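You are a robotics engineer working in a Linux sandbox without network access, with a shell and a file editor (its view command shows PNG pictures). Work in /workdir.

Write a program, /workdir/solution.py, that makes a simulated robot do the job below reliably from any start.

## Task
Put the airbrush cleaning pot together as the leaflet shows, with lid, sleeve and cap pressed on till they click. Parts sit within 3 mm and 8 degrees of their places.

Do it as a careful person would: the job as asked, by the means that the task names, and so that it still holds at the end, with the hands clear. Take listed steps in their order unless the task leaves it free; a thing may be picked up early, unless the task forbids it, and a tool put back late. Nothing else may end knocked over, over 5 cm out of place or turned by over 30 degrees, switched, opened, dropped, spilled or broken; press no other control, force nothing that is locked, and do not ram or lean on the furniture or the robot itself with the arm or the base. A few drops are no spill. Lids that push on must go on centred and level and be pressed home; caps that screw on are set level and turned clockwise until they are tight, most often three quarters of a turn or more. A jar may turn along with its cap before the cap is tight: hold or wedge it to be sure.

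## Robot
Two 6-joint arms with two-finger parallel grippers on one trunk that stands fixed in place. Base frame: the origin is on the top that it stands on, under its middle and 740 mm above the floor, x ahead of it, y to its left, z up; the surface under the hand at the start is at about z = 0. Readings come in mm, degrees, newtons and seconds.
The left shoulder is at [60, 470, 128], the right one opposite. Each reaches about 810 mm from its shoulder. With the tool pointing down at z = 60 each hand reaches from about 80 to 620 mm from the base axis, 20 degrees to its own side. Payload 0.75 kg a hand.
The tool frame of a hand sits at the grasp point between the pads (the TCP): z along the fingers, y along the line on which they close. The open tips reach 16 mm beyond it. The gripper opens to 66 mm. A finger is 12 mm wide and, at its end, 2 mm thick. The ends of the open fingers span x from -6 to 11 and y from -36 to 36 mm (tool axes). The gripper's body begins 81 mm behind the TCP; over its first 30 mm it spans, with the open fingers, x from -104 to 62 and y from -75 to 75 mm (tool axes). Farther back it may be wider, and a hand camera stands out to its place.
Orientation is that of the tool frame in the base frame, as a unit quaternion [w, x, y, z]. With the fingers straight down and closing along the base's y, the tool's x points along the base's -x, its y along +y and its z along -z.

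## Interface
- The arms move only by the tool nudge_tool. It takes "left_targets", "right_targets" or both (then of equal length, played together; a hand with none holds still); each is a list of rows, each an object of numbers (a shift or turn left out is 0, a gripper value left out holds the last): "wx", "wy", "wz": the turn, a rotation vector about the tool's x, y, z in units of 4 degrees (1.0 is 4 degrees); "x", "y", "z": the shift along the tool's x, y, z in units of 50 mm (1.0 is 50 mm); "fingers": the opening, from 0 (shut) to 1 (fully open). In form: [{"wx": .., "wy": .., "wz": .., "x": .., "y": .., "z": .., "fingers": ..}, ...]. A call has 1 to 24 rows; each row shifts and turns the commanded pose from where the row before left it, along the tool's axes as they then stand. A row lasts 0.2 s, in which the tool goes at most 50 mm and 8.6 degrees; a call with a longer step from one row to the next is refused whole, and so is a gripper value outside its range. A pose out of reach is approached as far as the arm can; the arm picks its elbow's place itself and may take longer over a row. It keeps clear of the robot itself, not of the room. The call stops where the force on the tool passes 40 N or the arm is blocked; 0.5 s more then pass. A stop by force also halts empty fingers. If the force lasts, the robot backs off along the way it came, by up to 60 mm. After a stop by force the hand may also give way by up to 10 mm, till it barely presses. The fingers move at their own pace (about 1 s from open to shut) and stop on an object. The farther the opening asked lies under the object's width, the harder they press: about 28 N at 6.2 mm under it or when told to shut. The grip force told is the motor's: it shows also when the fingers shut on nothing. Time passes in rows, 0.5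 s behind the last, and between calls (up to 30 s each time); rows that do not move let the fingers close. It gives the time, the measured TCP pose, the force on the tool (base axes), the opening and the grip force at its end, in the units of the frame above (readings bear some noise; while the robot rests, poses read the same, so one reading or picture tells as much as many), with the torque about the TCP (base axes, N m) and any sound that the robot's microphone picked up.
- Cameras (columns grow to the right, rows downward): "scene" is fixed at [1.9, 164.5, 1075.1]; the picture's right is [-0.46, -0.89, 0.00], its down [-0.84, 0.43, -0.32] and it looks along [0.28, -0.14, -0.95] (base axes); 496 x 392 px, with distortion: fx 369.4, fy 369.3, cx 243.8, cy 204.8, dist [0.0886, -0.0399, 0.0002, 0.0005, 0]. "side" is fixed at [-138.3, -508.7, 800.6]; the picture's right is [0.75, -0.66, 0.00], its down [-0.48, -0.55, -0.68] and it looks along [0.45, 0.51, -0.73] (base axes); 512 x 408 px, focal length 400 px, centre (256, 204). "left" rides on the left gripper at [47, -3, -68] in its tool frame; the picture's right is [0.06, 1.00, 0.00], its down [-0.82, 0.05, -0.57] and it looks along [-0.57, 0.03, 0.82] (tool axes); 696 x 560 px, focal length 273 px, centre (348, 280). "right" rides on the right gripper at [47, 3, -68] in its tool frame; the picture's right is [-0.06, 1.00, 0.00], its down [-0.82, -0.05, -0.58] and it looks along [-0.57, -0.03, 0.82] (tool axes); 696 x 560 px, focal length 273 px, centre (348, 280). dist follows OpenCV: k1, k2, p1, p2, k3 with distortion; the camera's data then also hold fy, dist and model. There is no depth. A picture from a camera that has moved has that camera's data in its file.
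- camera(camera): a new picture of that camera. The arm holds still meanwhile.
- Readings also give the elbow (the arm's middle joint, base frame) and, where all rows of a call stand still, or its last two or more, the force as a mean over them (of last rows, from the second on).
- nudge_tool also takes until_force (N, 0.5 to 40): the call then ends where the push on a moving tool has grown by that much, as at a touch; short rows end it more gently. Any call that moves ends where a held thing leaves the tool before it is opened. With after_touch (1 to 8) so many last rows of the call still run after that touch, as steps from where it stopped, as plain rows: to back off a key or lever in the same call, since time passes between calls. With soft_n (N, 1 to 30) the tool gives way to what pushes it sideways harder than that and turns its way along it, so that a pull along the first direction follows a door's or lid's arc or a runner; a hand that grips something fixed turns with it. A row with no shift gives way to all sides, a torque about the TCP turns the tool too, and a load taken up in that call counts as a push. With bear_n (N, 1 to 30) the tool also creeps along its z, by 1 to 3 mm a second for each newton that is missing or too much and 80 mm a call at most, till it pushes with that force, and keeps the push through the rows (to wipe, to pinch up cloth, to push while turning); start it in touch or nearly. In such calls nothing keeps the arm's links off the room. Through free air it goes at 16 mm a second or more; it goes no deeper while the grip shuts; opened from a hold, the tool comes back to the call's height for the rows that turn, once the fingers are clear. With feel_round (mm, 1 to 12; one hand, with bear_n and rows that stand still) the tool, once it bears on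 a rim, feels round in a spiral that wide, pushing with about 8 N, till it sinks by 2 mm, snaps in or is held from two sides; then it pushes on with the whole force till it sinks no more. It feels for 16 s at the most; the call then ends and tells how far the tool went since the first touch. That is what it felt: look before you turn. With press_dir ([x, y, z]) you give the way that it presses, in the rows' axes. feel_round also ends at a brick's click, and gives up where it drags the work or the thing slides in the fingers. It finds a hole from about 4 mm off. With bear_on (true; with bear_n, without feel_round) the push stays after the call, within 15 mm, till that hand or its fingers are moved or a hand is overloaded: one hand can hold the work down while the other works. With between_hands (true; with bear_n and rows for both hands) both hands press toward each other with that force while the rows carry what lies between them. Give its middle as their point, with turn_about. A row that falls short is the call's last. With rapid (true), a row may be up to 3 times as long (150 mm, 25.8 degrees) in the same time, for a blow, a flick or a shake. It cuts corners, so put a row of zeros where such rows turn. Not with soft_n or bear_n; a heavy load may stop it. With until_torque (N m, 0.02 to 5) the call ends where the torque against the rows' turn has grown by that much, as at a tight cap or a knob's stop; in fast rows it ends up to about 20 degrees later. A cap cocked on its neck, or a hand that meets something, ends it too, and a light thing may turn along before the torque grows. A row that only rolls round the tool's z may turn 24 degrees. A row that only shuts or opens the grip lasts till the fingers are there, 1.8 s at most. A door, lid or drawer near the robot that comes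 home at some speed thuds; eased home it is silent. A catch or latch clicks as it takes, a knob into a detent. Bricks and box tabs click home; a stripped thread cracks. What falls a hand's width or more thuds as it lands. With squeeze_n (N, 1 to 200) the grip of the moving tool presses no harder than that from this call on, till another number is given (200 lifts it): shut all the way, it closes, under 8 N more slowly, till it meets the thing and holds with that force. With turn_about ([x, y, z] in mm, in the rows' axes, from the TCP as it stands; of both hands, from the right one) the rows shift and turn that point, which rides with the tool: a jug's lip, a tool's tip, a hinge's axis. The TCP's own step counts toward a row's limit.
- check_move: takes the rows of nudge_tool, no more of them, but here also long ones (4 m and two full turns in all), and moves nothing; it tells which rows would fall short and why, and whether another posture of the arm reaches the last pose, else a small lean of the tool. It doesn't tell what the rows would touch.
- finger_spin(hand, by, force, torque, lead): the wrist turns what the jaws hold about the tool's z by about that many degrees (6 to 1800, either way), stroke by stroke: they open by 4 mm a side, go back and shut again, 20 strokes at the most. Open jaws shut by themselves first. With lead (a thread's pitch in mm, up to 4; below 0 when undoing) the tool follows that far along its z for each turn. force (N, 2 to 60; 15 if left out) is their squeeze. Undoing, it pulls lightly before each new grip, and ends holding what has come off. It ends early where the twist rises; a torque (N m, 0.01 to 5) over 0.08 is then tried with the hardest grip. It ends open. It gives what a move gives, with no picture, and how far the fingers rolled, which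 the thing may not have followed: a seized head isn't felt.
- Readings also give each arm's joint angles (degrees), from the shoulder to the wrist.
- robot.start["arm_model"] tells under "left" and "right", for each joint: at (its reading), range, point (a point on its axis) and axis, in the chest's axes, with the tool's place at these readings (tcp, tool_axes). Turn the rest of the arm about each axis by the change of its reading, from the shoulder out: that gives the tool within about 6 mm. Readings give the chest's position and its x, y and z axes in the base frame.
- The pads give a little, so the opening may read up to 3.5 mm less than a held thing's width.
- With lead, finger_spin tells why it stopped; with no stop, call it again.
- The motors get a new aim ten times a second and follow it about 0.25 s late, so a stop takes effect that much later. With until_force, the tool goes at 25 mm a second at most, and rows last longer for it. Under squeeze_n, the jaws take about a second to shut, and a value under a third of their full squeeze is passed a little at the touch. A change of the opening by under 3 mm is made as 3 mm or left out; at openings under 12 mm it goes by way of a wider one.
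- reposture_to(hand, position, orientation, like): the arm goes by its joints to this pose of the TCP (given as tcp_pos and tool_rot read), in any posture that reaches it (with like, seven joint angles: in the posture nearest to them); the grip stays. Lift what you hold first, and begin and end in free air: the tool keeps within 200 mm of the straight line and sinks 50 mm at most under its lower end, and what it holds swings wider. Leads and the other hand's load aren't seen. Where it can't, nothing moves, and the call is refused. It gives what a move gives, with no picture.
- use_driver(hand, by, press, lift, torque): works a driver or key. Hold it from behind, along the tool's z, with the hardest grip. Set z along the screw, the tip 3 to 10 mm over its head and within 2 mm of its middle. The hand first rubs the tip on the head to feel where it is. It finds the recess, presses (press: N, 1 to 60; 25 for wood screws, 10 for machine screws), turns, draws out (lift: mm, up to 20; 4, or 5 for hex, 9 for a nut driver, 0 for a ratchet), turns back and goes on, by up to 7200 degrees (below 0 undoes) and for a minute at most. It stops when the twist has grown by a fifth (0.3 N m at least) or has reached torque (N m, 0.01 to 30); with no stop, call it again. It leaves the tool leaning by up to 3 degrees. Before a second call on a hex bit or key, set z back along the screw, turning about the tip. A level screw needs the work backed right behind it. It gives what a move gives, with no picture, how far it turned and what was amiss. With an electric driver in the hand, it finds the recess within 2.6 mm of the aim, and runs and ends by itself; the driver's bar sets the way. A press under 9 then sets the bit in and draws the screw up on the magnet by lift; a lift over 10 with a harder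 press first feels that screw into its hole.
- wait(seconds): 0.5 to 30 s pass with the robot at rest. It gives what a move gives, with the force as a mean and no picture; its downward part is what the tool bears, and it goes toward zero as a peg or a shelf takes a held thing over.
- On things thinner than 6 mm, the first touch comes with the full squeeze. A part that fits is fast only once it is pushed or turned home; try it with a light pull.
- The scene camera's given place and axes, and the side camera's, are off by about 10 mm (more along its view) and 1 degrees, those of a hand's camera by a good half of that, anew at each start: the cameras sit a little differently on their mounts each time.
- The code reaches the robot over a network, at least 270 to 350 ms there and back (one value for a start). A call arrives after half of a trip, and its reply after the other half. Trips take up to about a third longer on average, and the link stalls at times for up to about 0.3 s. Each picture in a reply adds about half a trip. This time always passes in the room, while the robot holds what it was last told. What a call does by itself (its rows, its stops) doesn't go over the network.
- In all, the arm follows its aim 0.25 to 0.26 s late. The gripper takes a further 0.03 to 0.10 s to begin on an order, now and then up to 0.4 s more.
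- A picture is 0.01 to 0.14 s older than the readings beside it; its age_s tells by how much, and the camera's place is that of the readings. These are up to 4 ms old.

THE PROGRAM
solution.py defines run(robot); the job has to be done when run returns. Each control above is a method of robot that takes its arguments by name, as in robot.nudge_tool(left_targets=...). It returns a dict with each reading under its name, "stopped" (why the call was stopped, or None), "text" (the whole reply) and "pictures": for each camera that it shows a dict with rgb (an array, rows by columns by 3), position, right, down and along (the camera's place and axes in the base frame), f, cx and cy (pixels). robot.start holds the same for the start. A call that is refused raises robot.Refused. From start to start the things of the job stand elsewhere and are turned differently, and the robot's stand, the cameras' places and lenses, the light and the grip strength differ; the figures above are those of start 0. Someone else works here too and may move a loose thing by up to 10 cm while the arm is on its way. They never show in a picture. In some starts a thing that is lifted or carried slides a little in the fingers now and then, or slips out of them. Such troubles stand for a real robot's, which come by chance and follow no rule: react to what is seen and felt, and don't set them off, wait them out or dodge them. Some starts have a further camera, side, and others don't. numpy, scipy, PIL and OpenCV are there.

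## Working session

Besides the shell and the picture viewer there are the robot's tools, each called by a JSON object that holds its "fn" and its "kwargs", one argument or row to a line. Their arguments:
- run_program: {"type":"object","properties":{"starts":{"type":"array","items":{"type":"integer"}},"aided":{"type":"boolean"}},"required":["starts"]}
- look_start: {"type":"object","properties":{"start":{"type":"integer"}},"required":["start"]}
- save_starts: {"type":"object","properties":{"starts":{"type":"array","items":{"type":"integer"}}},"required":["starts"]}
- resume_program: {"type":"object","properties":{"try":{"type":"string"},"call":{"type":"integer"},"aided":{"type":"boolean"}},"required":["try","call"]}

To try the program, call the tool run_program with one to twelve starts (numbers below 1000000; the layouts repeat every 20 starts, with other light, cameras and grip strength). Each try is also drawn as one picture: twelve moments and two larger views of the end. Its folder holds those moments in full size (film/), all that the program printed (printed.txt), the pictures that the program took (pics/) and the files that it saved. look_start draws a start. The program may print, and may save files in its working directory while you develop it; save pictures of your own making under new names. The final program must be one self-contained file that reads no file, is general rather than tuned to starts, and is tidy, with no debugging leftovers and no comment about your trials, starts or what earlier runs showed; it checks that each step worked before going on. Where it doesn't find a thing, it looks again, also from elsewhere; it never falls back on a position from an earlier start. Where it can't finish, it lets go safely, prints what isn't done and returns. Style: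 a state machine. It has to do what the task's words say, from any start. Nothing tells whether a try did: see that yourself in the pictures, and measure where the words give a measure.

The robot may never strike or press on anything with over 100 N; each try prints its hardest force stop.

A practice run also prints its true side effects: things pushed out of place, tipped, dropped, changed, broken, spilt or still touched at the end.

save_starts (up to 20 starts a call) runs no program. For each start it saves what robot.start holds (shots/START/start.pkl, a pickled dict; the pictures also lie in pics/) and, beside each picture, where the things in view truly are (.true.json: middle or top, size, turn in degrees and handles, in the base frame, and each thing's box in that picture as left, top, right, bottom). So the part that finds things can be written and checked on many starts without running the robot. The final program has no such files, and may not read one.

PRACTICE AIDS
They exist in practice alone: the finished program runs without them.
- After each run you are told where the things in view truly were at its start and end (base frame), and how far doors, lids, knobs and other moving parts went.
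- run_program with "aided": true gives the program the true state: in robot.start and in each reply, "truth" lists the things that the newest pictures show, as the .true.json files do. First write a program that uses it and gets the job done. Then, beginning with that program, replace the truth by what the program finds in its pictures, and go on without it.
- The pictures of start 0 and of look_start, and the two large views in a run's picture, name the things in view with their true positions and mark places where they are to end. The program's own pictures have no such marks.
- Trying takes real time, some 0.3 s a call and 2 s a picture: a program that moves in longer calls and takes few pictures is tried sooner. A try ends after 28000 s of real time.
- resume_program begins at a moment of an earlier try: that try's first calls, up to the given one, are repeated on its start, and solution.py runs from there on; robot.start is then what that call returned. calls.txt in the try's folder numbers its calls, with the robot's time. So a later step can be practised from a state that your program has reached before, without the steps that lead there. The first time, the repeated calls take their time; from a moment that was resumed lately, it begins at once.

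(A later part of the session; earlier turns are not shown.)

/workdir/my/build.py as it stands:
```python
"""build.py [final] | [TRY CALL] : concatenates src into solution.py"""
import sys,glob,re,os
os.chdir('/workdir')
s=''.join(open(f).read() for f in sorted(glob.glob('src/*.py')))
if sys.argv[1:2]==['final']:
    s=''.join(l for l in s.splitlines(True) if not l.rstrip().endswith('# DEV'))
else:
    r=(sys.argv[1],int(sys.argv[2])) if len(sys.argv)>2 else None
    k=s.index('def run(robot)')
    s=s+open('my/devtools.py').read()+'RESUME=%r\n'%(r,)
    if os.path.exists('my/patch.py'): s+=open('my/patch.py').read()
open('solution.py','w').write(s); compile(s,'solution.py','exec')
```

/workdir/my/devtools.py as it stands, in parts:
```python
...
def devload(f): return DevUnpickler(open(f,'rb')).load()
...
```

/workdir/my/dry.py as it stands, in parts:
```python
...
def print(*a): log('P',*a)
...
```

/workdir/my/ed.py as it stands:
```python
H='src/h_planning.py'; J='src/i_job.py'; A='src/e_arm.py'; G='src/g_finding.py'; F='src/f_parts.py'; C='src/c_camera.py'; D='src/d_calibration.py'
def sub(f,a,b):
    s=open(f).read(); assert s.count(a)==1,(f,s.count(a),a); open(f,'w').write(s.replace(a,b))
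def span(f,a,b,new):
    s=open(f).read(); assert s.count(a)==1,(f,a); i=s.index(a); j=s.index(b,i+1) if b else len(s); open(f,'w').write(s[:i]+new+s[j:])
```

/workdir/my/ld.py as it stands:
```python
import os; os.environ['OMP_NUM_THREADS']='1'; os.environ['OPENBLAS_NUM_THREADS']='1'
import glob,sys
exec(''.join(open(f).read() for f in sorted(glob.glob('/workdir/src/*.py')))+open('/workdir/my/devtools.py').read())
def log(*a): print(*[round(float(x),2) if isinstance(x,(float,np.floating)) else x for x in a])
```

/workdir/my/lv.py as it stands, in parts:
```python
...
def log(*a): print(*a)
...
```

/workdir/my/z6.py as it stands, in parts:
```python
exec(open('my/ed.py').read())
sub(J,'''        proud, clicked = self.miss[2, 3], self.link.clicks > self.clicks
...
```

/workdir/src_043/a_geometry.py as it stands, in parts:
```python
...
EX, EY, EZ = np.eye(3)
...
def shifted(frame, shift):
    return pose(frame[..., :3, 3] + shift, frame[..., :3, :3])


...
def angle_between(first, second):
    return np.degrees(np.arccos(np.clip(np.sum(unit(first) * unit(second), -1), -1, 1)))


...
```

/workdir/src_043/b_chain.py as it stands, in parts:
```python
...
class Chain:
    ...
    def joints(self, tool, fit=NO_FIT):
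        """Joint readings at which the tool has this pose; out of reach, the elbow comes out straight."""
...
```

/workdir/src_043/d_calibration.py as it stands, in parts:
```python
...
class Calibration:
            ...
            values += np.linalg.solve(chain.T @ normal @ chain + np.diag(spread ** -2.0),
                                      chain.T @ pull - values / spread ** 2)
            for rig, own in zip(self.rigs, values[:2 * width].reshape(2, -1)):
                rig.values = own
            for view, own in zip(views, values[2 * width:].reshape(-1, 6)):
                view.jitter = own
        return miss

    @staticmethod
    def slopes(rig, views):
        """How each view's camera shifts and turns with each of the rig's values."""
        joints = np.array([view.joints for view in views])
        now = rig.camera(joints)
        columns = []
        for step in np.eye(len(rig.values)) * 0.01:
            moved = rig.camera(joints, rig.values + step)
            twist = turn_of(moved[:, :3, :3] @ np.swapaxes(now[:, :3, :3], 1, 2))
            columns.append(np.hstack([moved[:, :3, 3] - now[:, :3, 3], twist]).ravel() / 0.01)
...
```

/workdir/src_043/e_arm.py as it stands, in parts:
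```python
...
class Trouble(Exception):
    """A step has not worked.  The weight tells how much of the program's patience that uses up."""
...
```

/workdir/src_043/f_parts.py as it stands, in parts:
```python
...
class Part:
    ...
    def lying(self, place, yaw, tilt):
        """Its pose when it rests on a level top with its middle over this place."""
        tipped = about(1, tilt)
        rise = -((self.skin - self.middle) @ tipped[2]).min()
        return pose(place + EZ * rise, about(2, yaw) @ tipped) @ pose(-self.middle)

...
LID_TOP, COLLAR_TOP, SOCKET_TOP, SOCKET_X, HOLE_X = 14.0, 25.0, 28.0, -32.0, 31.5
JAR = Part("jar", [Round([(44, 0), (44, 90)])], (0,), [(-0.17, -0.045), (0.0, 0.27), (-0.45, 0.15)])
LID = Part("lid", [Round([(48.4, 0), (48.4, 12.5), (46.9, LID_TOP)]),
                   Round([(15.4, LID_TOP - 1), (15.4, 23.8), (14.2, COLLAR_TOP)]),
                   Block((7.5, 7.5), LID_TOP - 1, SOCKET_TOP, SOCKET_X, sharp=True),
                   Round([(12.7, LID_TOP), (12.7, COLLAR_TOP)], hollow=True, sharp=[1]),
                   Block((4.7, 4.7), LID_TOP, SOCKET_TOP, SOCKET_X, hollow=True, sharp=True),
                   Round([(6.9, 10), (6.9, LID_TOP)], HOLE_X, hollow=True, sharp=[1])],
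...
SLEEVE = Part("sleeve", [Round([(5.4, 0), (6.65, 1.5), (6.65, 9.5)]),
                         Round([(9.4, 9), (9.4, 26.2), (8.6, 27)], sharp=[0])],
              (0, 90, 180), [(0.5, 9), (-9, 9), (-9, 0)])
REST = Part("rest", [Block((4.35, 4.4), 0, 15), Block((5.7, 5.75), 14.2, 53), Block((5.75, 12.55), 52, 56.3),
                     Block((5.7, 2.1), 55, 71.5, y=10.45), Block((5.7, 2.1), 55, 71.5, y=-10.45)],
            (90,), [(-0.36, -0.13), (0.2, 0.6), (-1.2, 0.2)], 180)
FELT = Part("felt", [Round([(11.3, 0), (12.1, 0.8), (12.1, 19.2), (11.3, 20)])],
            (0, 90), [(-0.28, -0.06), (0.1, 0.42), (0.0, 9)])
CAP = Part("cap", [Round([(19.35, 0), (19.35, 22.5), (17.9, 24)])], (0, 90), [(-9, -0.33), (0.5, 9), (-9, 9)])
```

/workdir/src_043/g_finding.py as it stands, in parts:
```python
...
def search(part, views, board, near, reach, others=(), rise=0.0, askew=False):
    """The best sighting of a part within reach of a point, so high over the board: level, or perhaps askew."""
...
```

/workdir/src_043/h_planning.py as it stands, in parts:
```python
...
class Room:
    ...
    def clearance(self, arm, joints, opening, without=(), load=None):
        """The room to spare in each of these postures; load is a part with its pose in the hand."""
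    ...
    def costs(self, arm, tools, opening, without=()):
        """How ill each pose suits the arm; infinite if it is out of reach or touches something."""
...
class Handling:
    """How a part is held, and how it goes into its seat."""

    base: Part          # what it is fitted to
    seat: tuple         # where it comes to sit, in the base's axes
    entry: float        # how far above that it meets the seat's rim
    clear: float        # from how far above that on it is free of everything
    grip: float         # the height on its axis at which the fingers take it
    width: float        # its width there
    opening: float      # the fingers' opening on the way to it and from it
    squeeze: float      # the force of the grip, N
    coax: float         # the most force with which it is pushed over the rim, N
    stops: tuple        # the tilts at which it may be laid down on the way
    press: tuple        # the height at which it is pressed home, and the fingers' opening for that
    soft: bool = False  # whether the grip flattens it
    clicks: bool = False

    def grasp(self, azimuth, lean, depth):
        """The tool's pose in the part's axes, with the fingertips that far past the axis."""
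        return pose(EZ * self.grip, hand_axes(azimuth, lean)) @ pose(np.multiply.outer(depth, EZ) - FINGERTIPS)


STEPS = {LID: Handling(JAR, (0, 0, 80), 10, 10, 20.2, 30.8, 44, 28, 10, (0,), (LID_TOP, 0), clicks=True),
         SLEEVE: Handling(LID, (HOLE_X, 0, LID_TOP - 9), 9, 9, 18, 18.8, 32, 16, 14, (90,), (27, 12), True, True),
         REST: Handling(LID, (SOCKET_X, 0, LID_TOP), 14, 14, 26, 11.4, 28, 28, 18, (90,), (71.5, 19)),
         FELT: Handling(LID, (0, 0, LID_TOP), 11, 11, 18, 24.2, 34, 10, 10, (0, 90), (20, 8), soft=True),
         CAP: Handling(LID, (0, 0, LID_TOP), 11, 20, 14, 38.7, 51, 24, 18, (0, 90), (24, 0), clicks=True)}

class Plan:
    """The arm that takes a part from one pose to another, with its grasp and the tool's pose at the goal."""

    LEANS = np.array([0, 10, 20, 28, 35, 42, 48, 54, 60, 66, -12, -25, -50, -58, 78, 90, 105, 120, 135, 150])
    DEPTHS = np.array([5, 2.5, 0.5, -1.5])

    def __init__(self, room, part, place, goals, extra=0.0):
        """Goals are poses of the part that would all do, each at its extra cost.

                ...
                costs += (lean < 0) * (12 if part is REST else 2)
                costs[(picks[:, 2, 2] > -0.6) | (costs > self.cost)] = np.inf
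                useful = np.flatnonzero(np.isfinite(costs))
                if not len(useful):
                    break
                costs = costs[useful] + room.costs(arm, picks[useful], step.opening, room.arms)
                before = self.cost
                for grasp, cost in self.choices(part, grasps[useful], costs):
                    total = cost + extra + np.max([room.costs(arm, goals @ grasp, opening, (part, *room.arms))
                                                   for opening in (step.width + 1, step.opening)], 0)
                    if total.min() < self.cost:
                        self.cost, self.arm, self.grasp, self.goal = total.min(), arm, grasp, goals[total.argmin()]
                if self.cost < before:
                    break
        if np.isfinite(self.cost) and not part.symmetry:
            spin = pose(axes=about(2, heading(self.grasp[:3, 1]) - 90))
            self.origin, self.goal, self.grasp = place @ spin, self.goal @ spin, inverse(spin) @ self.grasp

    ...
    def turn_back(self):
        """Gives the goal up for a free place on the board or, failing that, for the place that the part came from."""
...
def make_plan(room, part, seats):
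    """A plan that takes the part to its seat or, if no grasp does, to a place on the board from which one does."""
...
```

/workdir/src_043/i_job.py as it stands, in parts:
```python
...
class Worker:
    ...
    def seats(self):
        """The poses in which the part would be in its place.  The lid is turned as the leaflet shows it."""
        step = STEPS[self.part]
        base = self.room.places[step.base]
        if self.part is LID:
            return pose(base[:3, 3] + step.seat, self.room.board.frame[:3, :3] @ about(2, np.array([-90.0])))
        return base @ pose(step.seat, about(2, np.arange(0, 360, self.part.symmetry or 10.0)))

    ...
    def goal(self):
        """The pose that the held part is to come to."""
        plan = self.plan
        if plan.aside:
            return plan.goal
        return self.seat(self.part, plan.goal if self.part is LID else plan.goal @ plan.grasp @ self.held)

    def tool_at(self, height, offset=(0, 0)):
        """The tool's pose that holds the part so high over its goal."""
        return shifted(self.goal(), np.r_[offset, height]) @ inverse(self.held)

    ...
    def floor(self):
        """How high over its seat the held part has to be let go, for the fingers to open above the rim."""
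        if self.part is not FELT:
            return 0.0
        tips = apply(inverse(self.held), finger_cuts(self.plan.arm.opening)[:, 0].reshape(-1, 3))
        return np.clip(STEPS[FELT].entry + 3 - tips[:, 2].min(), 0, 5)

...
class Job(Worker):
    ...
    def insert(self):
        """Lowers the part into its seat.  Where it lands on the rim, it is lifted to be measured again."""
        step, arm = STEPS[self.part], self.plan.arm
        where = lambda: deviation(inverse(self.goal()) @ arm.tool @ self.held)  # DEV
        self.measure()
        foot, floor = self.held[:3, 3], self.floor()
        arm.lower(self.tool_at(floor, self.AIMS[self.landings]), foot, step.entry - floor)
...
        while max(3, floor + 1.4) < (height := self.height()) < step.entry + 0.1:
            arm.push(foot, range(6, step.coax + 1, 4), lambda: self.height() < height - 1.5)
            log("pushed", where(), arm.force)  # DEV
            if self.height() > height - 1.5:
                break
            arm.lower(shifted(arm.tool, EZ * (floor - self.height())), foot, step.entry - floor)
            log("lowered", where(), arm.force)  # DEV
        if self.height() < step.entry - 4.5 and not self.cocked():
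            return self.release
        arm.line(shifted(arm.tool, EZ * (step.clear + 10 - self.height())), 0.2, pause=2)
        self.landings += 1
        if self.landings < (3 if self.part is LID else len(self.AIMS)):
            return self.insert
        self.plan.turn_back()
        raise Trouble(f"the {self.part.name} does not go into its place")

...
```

View /workdir/pics/g2.png

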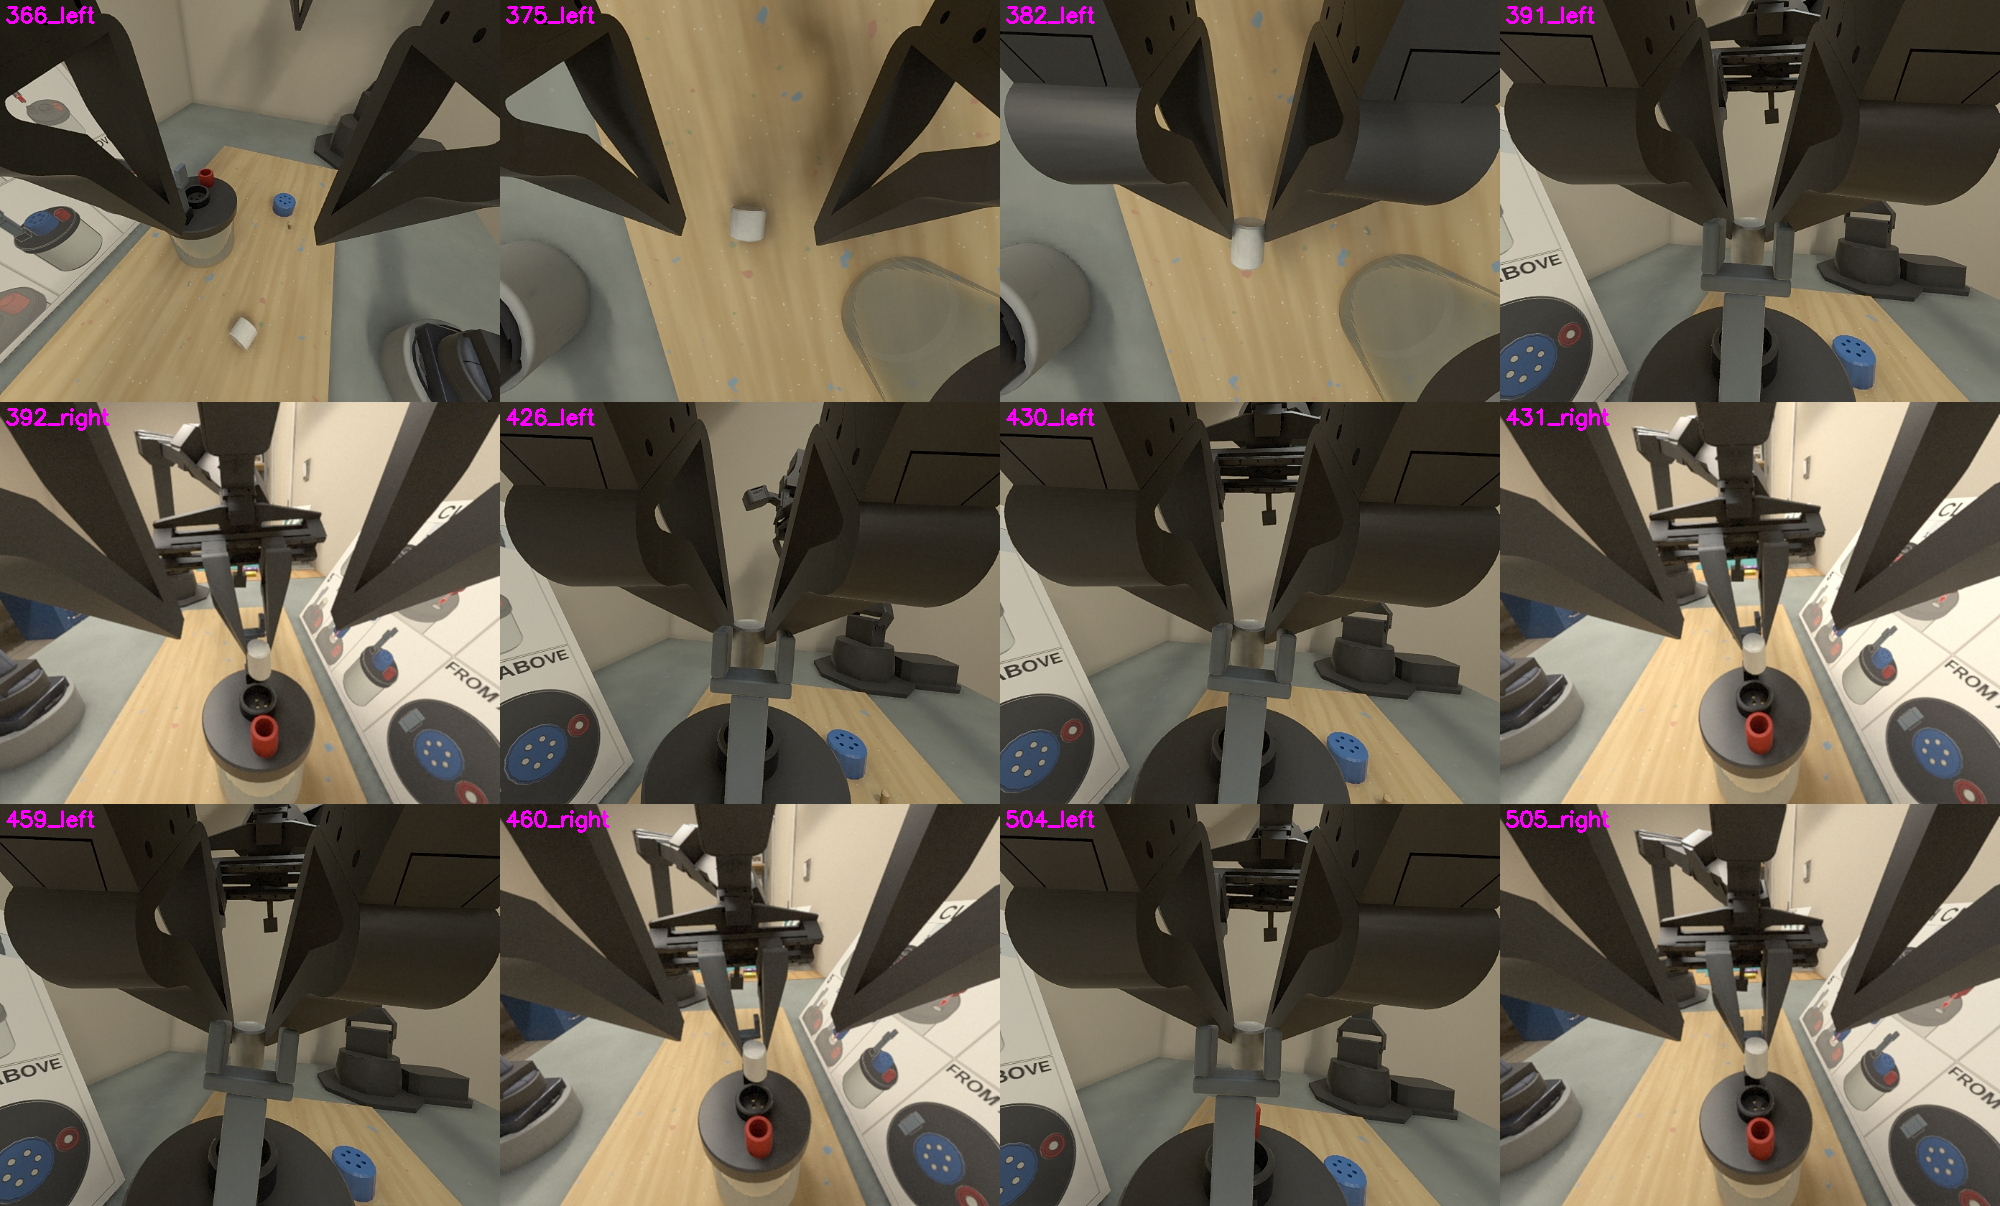

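```bash
cd /workdir; cat my/lv.py | head -12; cat > my/z7.py <<'EOF'
"""lying felt: clearance of the chosen grasp on the way down, at the squashed opening"""
exec(open('my/lv.py').read())
import glob,sys,time
rng=np.random.default_rng(0)
def ck(r,want,part):
    for k in sorted(int(f.split('/k')[-1][:-4]) for f in glob.glob(r+'/k*.pkl')):
        job,name=devload(f'{r}/k{k}.pkl')
        if name==want and job.part is part: return job
for r in sys.argv[1:]:
    job=ck(r,'approach',FELT); room=job.room; o=room.places[FELT][:3,3].copy(); out=[]
    for yaw in range(0,360,45):
        room.places[FELT]=FELT.lying(np.r_[o[:2],12],yaw,90); t=time.time()
        p=make_plan(room,FELT,job.seats())
        if np.isinf(p.cost): out.append('none'); continue
        T=shifted(p.goal@p.grasp,np.arange(0,30,2)[:,None]*EZ)
        c=room.clearance(p.arm,p.arm.rig.joints(T),16.4,(FELT,*room.arms)).min()
        out.append('%s%s c%.0f lean%.0f cl%.1f %.0fs'%(p.arm.side[0],'*'*p.aside,p.cost,angle_between(T[0,:3,2],-EZ),c,time.time()-t))
    print(r[5:],' | '.join(out),flush=True)
EOF
python my/z7.py runs/043_start5409 runs/043_start5106 runs/043_start5207
```

```text
exec(open('/workdir/my/ld.py').read())
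def loadrun(d):
    L=pickle.load(open(d+'/log.pkl','rb')); st=L['start']; rigs={}
    for r in L['rigs']:
        g=Rig(st,r['side']); g.finger_mount=r['finger_mount']; g.values=r['values']; rigs[r['side']]=g
    V=[]
    for n,side,rgb,told,jit,op in L['views']:
        p=dict(st['pictures'][side]); p.update(rgb=rgb,position=told[:3,3],right=told[:3,0],down=told[:3,1],along=told[:3,2])
        v=View(p,rigs[side],op); v.jitter=jit; v.name=n; V.append(v)
    return L,rigs,V
def tile(ims,w):
    h=max(i.shape[0] for i in ims); ww=max(i.shape[1] for i in ims)
043_start5409 l c15 lean78 cl-4.1 0s | l c6 lean48 cl-4.1 0s | l c9 lean48 cl-4.1 0s | l c7 lean48 cl-4.1 0s | l c15 lean78 cl-4.1 0s | r c7 lean48 cl0.7 0s | l c13 lean78 cl-4.1 0s | l* c25 lean15 cl4.8 10s
043_start5106 r* c30 lean30 cl4.2 8s | r* c29 lean18 cl3.2 8s | r c12 lean66 cl-0.3 0s | r c8 lean50 cl0.1 0s | r c8 lean54 cl1.5 0s | r c11 lean60 cl0.1 0s | r c9 lean48 cl0.7 0s | r* c29 lean18 cl3.2 8s
043_start5207 r* c34 lean15 cl7.2 11s | r* c24 lean15 cl4.8 11s | r c13 lean66 cl-0.3 0s | r c11 lean58 cl-0.1 0s | r* c21 lean0 cl5.8 12s | r c15 lean58 cl-0.4 0s | r c6 lean48 cl0.7 0s | r* c24 lean0 cl8.3 13s
```

```bash
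cd /workdir; cat > my/z8.py <<'EOF'
"""model clearance of the real grasp on the way down, in finished runs"""
exec(open('my/lv.py').read())
import glob,sys,re,collections
res=collections.defaultdict(list)
for r in sorted(glob.glob('runs/04[0-3]_*')):
    for m in re.finditer(r'== release (\w+) call (\d+)',open(r+'/log.txt').read()):
        job,name=devload(f'{r}/k{m[2]}.pkl'); arm=job.plan.arm
        T=np.array([job.tool_at(job.floor()+h) for h in (0,4,8,12)])
        res[m[1]].append((round(float(job.room.clearance(arm,arm.rig.joints(T),arm.opening,job.arms).min()),1),arm.opening,r[5:]))
for k,v in res.items(): v.sort(); print(k,v[:5],'median',v[len(v)//2][0],'openings',min(x[1] for x in v),max(x[1] for x in v))
EOF
python my/z8.py
```

```text
lid [(3.0, 30.2, '041_start64'), (3.5, 31.0, '043_start5005'), (3.5, 31.4, '042_start76'), (3.6, 31.0, '042_start82'), (3.7, 30.4, '040_start44')] median 4.8 openings 30.1 31.4
sleeve [(-2.0, 18.0, '040_start60'), (-0.8, 18.1, '042_start84'), (-0.6, 17.6, '042_start75'), (-0.6, 17.8, '040_start58'), (-0.6, 17.9, '043_start5106')] median 0.9 openings 17.3 18.4
rest [(4.1, 10.9, '040_start44'), (4.3, 10.9, '040_start56'), (4.3, 11.1, '041_start65'), (5.0, 10.9, '042_start74'), (5.1, 11.0, '040_start52')] median 6.9 openings 10.7 11.2
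felt [(-4.3, 15.5, '041_start70'), (-4.2, 15.6, '040_start44'), (-4.2, 15.8, '041_start63'), (-4.2, 17.0, '043_start5510'), (-4.1, 16.3, '042_start83')] median 0.8 openings 15.3 17.2
cap [(1.7, 37.0, '043_start5712'), (1.7, 37.1, '040_start44'), (1.7, 37.1, '042_start74'), (1.7, 37.1, '042_start76'), (1.8, 36.9, '043_start6116')] median 2.0 openings 36.9 38.2
```

```bash
cd /workdir; cat > my/z9.py <<'EOF'
exec(open('my/ed.py').read())
sub(H,'''    opening: float      # the fingers' opening on the way to it and from it
''','''    pinched: float      # its width in the grip
    opening: float      # the fingers' opening on the way to it and from it
''')
span(H,'STEPS = {LID','class Plan:','''STEPS = {LID: Handling(JAR, (0, 0, 80), 10, 10, 20.2, 30.8, 30.5, 44, 28, 10, (0,), (LID_TOP, 0), clicks=True),
         SLEEVE: Handling(LID, (HOLE_X, 0, LID_TOP - 9), 9, 9, 18, 18.8, 18, 32, 16, 14, (90,), (27, 12), True, True),
         REST: Handling(LID, (SOCKET_X, 0, LID_TOP), 14, 14, 26, 11.4, 11, 28, 28, 18, (90,), (71.5, 19)),
         FELT: Handling(LID, (0, 0, LID_TOP), 11, 11, 18, 24.2, 15.5, 34, 10, 10, (0, 90), (20, 8), soft=True),
         CAP: Handling(LID, (0, 0, LID_TOP), 11, 20, 14, 38.7, 37, 51, 24, 18, (0, 90), (24, 0), clicks=True)}


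''')
sub(H,'''                    total = cost + extra + np.max([room.costs(arm, goals @ grasp, opening, (part, *room.arms))
                                                   for opening in (step.width + 1, step.opening)], 0)
''','''                    total = cost + extra + self.arrival(arm, goals @ grasp)
''')
sub(H,'''    @staticmethod
    def choices(''','''    def arrival(self, arm, tools):
        """How ill each pose suits the arm for lowering the part to it, and for letting go there."""
        step, without = STEPS[self.part], (self.part, *self.room.arms)
        stages = ((10, step.pinched), (0, step.pinched), (0, step.opening))
        return np.max([self.room.costs(arm, shifted(tools, EZ * rise), opening, without)
                       for rise, opening in stages], 0)

    @staticmethod
    def choices(''')
sub(J,'''        foot, floor = self.held[:3, 3], self.floor()
''','''        foot, floor = self.held[:3, 3], self.floor()
        way = arm.rig.joints(shifted(self.tool_at(floor), np.arange(0, 13, 4)[:, None] * EZ))
        log("way", self.room.clearance(arm, way, arm.opening, self.arms))  # DEV
        if self.room.clearance(arm, way, arm.opening, self.arms).min() < -3:
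            self.plan.turn_back()
            raise Trouble(f"the {self.part.name} sits so in the hand that the fingers would meet the pot")
''')
EOF
python my/z9.py; python my/build.py; cat my/ld.py | head -8; python my/z7.py runs/043_start5409 runs/043_start5106
cat > my/z10.py <<'EOF'
"""new planner against the old one, at the approach checkpoints"""
exec(open('my/lv.py').read())
import glob,sys,re,time
for r in sorted(glob.glob('runs/04[23]_*'))[int(sys.argv[1])::2]:
    L=open(r+'/log.txt').read(); out=[]
    for name in ('lid','sleeve','rest','felt','cap'):
        k=re.search(r'== approach %s call (\d+)'%name,L)[1]; old=re.search(r'plan %s (\w)\w+ ([\d.]+) (\w+)'%name,L)
        job,_=devload(f'{r}/k{k}.pkl'); part=job.part=[p for p in STEPS if p.name==name][0]
        if part not in job.room.places: continue
        p=make_plan(job.room,part,job.seats())
        if np.isinf(p.cost): out.append(name[0]+' NONE'); continue
        T=shifted(p.goal@p.grasp,np.arange(0,30,2)[:,None]*EZ)
        c=job.room.clearance(p.arm,p.arm.rig.joints(T),STEPS[part].pinched,(part,*job.arms)).min()
        out.append('%s %s%.1f%s>%s%.1f%s cl%.1f'%(name[0],old[1],float(old[2]),'*'*(old[3]=='True'),p.arm.side[0],p.cost,'*'*p.aside,c))
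    print(r[5:],' | '.join(out),flush=True)
EOF
export OMP_NUM_THREADS=1; (python my/z10.py 0 > my/z10a.txt 2>&1 & python my/z10.py 1 > my/z10b.txt 2>&1; wait); cat my/z10a.txt my/z10b.txt
```

```text
import os; os.environ['OMP_NUM_THREADS']='1'; os.environ['OPENBLAS_NUM_THREADS']='1'
import glob,sys
exec(''.join(open(f).read() for f in sorted(glob.glob('/workdir/src/*.py')))+open('/workdir/my/devtools.py').read())
def log(*a): print(*[round(float(x),2) if isinstance(x,(float,np.floating)) else x for x in a])
043_start5409 l c17 lean54 cl0.9 22s | l c9 lean54 cl0.9 0s | l c11 lean54 cl0.9 0s | l c10 lean54 cl0.9 0s | l* c21 lean12 cl5.0 19s | r c7 lean48 cl0.7 1s | l* c19 lean12 cl5.0 18s | l* c25 lean15 cl4.8 19s
043_start5106 r* c32 lean30 cl4.2 14s | r* c29 lean18 cl3.2 14s | r c14 lean58 cl1.8 0s | r c8 lean50 cl0.8 0s | r c8 lean54 cl1.8 0s | r c11 lean54 cl0.6 0s | r c9 lean48 cl0.7 0s | r* c29 lean18 cl3.2 13s
042_start73 l r2.2>r2.2 cl5.6 | s r7.7>r7.7 cl1.2 | r l6.9>l6.9 cl7.1 | f r1.3>r1.7 cl2.5 | c r0.6>r0.8 cl1.8
042_start75 l l6.2>l6.2 cl4.0 | s r5.6>r5.6 cl1.0 | r l6.1>l6.1 cl7.1 | f r1.4>r1.7 cl2.5 | c r0.8>r0.9 cl1.8
042_start77 l l5.0>l5.0 cl4.2 | s r8.0>r8.0 cl1.6 | r l6.3>l6.3 cl7.1 | f r2.3>r2.4 cl1.8 | c r1.2>r1.4 cl1.9
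042_start79 l r3.9>r3.9 cl4.5 | s r5.0>r5.0 cl1.0 | r l6.5>l6.5 cl7.1 | f r1.8>r2.0 cl0.0 | c r0.7>r0.8 cl1.8
042_start81 l l1.5>l1.5 cl6.4 | s r6.0>r6.1 cl1.0 | r l6.5>l6.5 cl7.1 | f r2.2>r2.2 cl1.8 | c l0.8>l1.0 cl1.8
042_start83 l l3.1>l3.1 cl5.0 | s r5.5>r5.5 cl1.0 | r l6.3>l6.3 cl7.1 | f l2.2>l3.0 cl0.6 | c r1.2>r1.4 cl1.9
043_start5005 l r2.4>r2.4 cl4.9 | s r0.7>r0.7 cl2.7 | r l7.3>l7.3 cl6.8 | f r1.3>r1.7 cl0.6 | c r0.8>r1.0 cl1.8
043_start5207 l l1.8>l1.8 cl5.6 | s r5.3>r5.3 cl1.0 | r l9.1>l9.1 cl7.1 | f r1.2>r2.0 cl0.0 | c r0.8>r0.9 cl1.8
043_start5409 l l3.4>l3.4 cl4.9 | s r7.4>r7.4 cl4.3 | r l6.1>l6.1 cl7.1 | f r1.5>r2.0 cl0.0 | c r0.6>r0.8 cl1.8
043_start5611 l l2.6>l2.6 cl5.0 | s r21.9*>r21.9* cl1.3 | r l6.3>l6.3 cl7.1 | f r1.4>r2.0 cl0.0 | c r0.8>r1.0 cl1.8
043_start5813 l r2.2>r2.2 cl5.6 | s r7.7>r7.7 cl1.2 | r l6.9>l6.9 cl7.1 | f r1.2>r1.7 cl2.5 | c r0.6>r0.8 cl1.8
043_start6015 l l5.9>l5.9 cl4.1 | s r5.5>r5.6 cl1.0 | r l6.1>l6.1 cl7.1 | f r1.5>r1.7 cl2.5 | c r0.8>r0.9 cl1.8
042_start74 l r2.8>r2.8 cl5.0 | s r12.0>r12.0 cl2.6 | r l6.1>l6.1 cl7.1 | f r2.0>r2.0 cl0.0 | c r0.7>r0.9 cl1.8
042_start76 l l2.3>l2.4 cl5.6 | s r6.8>r6.8 cl1.4 | r l6.3>l6.3 cl7.1 | f r2.2>r2.2 cl0.0 | c r1.0>r1.2 cl1.8
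042_start78 l l4.2>l4.2 cl4.5 | s r1.4>r1.4 cl2.0 | r l6.4>l6.4 cl7.1 | f r2.3>r2.4 cl1.8 | c r1.3>r1.5 cl1.9
042_start80 l l2.5>l2.5 cl5.0 | s r5.1>r5.1 cl1.0 | r l6.5>l6.4 cl7.1 | f r1.3>r2.0 cl0.0 | c l1.3>l1.5 cl1.9
042_start82 l l1.8>l1.8 cl5.6 | s r5.3>r5.3 cl1.0 | r l6.3>l6.3 cl7.1 | f r2.2>r2.2 cl1.8 | c l1.3>l1.5 cl1.9
042_start84 l l1.9>l2.0 cl5.7 | s r20.0*>r20.0* cl3.1 | r l6.8>l6.7 cl7.1 | f r1.4>r2.0 cl0.0 | c r0.8>r0.9 cl1.8
043_start5106 l l2.4>l2.4 cl5.6 | s r6.8>r6.8 cl1.4 | r l6.4>l6.4 cl7.1 | f r1.7>r2.2 cl0.6 | c r0.8>r1.0 cl1.8
043_start5308 l l2.0>l2.0 cl5.7 | s r5.2>r5.2 cl1.0 | r l6.5>l6.5 cl7.1 | f r2.2>r2.2 cl1.8 | c r1.1>r1.3 cl1.8
043_start5510 l l2.5>l2.5 cl5.0 | s r0.9>r0.9 cl2.0 | r l6.3>l6.4 cl7.1 | f l3.0>l8.6 cl3.4 | c r1.1>r1.3 cl1.9
043_start5712 l l3.7>l3.7 cl4.6 | s l5.4>l5.4 cl0.5 | r l6.3>l6.3 cl7.1 | f r1.2>r1.7 cl2.5 | c r1.2>r1.4 cl1.8
043_start5914 l r2.8>r2.8 cl5.0 | s r11.9>r11.9 cl2.6 | r l6.1>l6.1 cl7.1 | f r2.0>r2.0 cl0.0 | c r0.7>r0.9 cl1.8
043_start6116 l l2.4>l2.4 cl5.0 | s r6.8>r6.8 cl1.4 | r l6.3>l6.3 cl7.1 | f r2.2>r2.2 cl0.0 | c r1.0>r1.1 cl1.8
```

```bash
cd /workdir; ls; wc -l src/*.py; md5sum solution.py final_045.py
```

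```text
final_045.py
my
pics
runs
shots
solution.py
src
src_024
src_027
src_030
src_040
src_041
src_043
start0
    96 src/a_geometry.py
    88 src/b_chain.py
   233 src/c_camera.py
   151 src/d_calibration.py
   182 src/e_arm.py
   163 src/f_parts.py
   228 src/g_finding.py
   320 src/h_planning.py
   622 src/i_job.py
  2083 total
cbfd675c0f7a52bfadb0ae86e063d59e  solution.py
f34a28110c579b98deb5862227096836  final_045.py
```

```bash
cd /workdir; diff -ru src_043 src | head -200
```

```text
diff -ru src_043/h_planning.py src/h_planning.py
--- src_043/h_planning.py	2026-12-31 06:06:53.085208185 +0000
+++ src/h_planning.py	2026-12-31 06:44:05.830523918 +0000
@@ -214,6 +214,7 @@
     clear: float        # from how far above that on it is free of everything
     grip: float         # the height on its axis at which the fingers take it
     width: float        # its width there
+    pinched: float      # its width in the grip
     opening: float      # the fingers' opening on the way to it and from it
     squeeze: float      # the force of the grip, N
     coax: float         # the most force with which it is pushed over the rim, N
@@ -227,11 +228,11 @@
         return pose(EZ * self.grip, hand_axes(azimuth, lean)) @ pose(np.multiply.outer(depth, EZ) - FINGERTIPS)
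 
 
-STEPS = {LID: Handling(JAR, (0, 0, 80), 10, 10, 20.2, 30.8, 44, 28, 10, (0,), (LID_TOP, 0), clicks=True),
-         SLEEVE: Handling(LID, (HOLE_X, 0, LID_TOP - 9), 9, 9, 18, 18.8, 32, 16, 14, (90,), (27, 12), True, True),
-         REST: Handling(LID, (SOCKET_X, 0, LID_TOP), 14, 14, 26, 11.4, 28, 28, 18, (90,), (71.5, 19)),
-         FELT: Handling(LID, (0, 0, LID_TOP), 11, 11, 18, 24.2, 34, 10, 10, (0, 90), (20, 8), soft=True),
-         CAP: Handling(LID, (0, 0, LID_TOP), 11, 20, 14, 38.7, 51, 24, 18, (0, 90), (24, 0), clicks=True)}
+STEPS = {LID: Handling(JAR, (0, 0, 80), 10, 10, 20.2, 30.8, 30.5, 44, 28, 10, (0,), (LID_TOP, 0), clicks=True),
+         SLEEVE: Handling(LID, (HOLE_X, 0, LID_TOP - 9), 9, 9, 18, 18.8, 18, 32, 16, 14, (90,), (27, 12), True, True),
+         REST: Handling(LID, (SOCKET_X, 0, LID_TOP), 14, 14, 26, 11.4, 11, 28, 28, 18, (90,), (71.5, 19)),
+         FELT: Handling(LID, (0, 0, LID_TOP), 11, 11, 18, 24.2, 15.5, 34, 10, 10, (0, 90), (20, 8), soft=True),
+         CAP: Handling(LID, (0, 0, LID_TOP), 11, 20, 14, 38.7, 37, 51, 24, 18, (0, 90), (24, 0), clicks=True)}
 
 
 class Plan:
@@ -261,8 +262,7 @@
                 costs = costs[useful] + room.costs(arm, picks[useful], step.opening, room.arms)
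                 before = self.cost
                 for grasp, cost in self.choices(part, grasps[useful], costs):
-                    total = cost + extra + np.max([room.costs(arm, goals @ grasp, opening, (part, *room.arms))
-                                                   for opening in (step.width + 1, step.opening)], 0)
+                    total = cost + extra + self.arrival(arm, goals @ grasp)
                     if total.min() < self.cost:
                         self.cost, self.arm, self.grasp, self.goal = total.min(), arm, grasp, goals[total.argmin()]
                 if self.cost < before:
@@ -271,6 +271,13 @@
             spin = pose(axes=about(2, heading(self.grasp[:3, 1]) - 90))
             self.origin, self.goal, self.grasp = place @ spin, self.goal @ spin, inverse(spin) @ self.grasp
 
+    def arrival(self, arm, tools):
+        """How ill each pose suits the arm for lowering the part to it, and for letting go there."""
+        step, without = STEPS[self.part], (self.part, *self.room.arms)
+        stages = ((10, step.pinched), (0, step.pinched), (0, step.opening))
+        return np.max([self.room.costs(arm, shifted(tools, EZ * rise), opening, without)
+                       for rise, opening in stages], 0)
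+
     @staticmethod
     def choices(part, grasps, costs):
         """The grasps worth trying at the goal: for a round part one is as good there as another."""
diff -ru src_043/i_job.py src/i_job.py
--- src_043/i_job.py	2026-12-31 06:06:53.085264015 +0000
+++ src/i_job.py	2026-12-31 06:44:05.831228468 +0000
@@ -461,6 +461,11 @@
         where = lambda: deviation(inverse(self.goal()) @ arm.tool @ self.held)  # DEV
         self.measure()
         foot, floor = self.held[:3, 3], self.floor()
+        way = arm.rig.joints(shifted(self.tool_at(floor), np.arange(0, 13, 4)[:, None] * EZ))
+        log("way", self.room.clearance(arm, way, arm.opening, self.arms))  # DEV
+        if self.room.clearance(arm, way, arm.opening, self.arms).min() < -3:
+            self.plan.turn_back()
+            raise Trouble(f"the {self.part.name} sits so in the hand that the fingers would meet the pot")
         arm.lower(self.tool_at(floor, self.AIMS[self.landings]), foot, step.entry - floor)
         M = np.array(DEVS["trace"])[:, :3] + (*self.AIMS[self.landings], floor); k = np.argmax(M[:, 2] < step.entry + 0.5)  # DEV
         log("peck", self.AIMS[self.landings], floor, len(M), *M[max(k - 1, 0):k + 2], "end", where(), arm.force)  # DEV
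```

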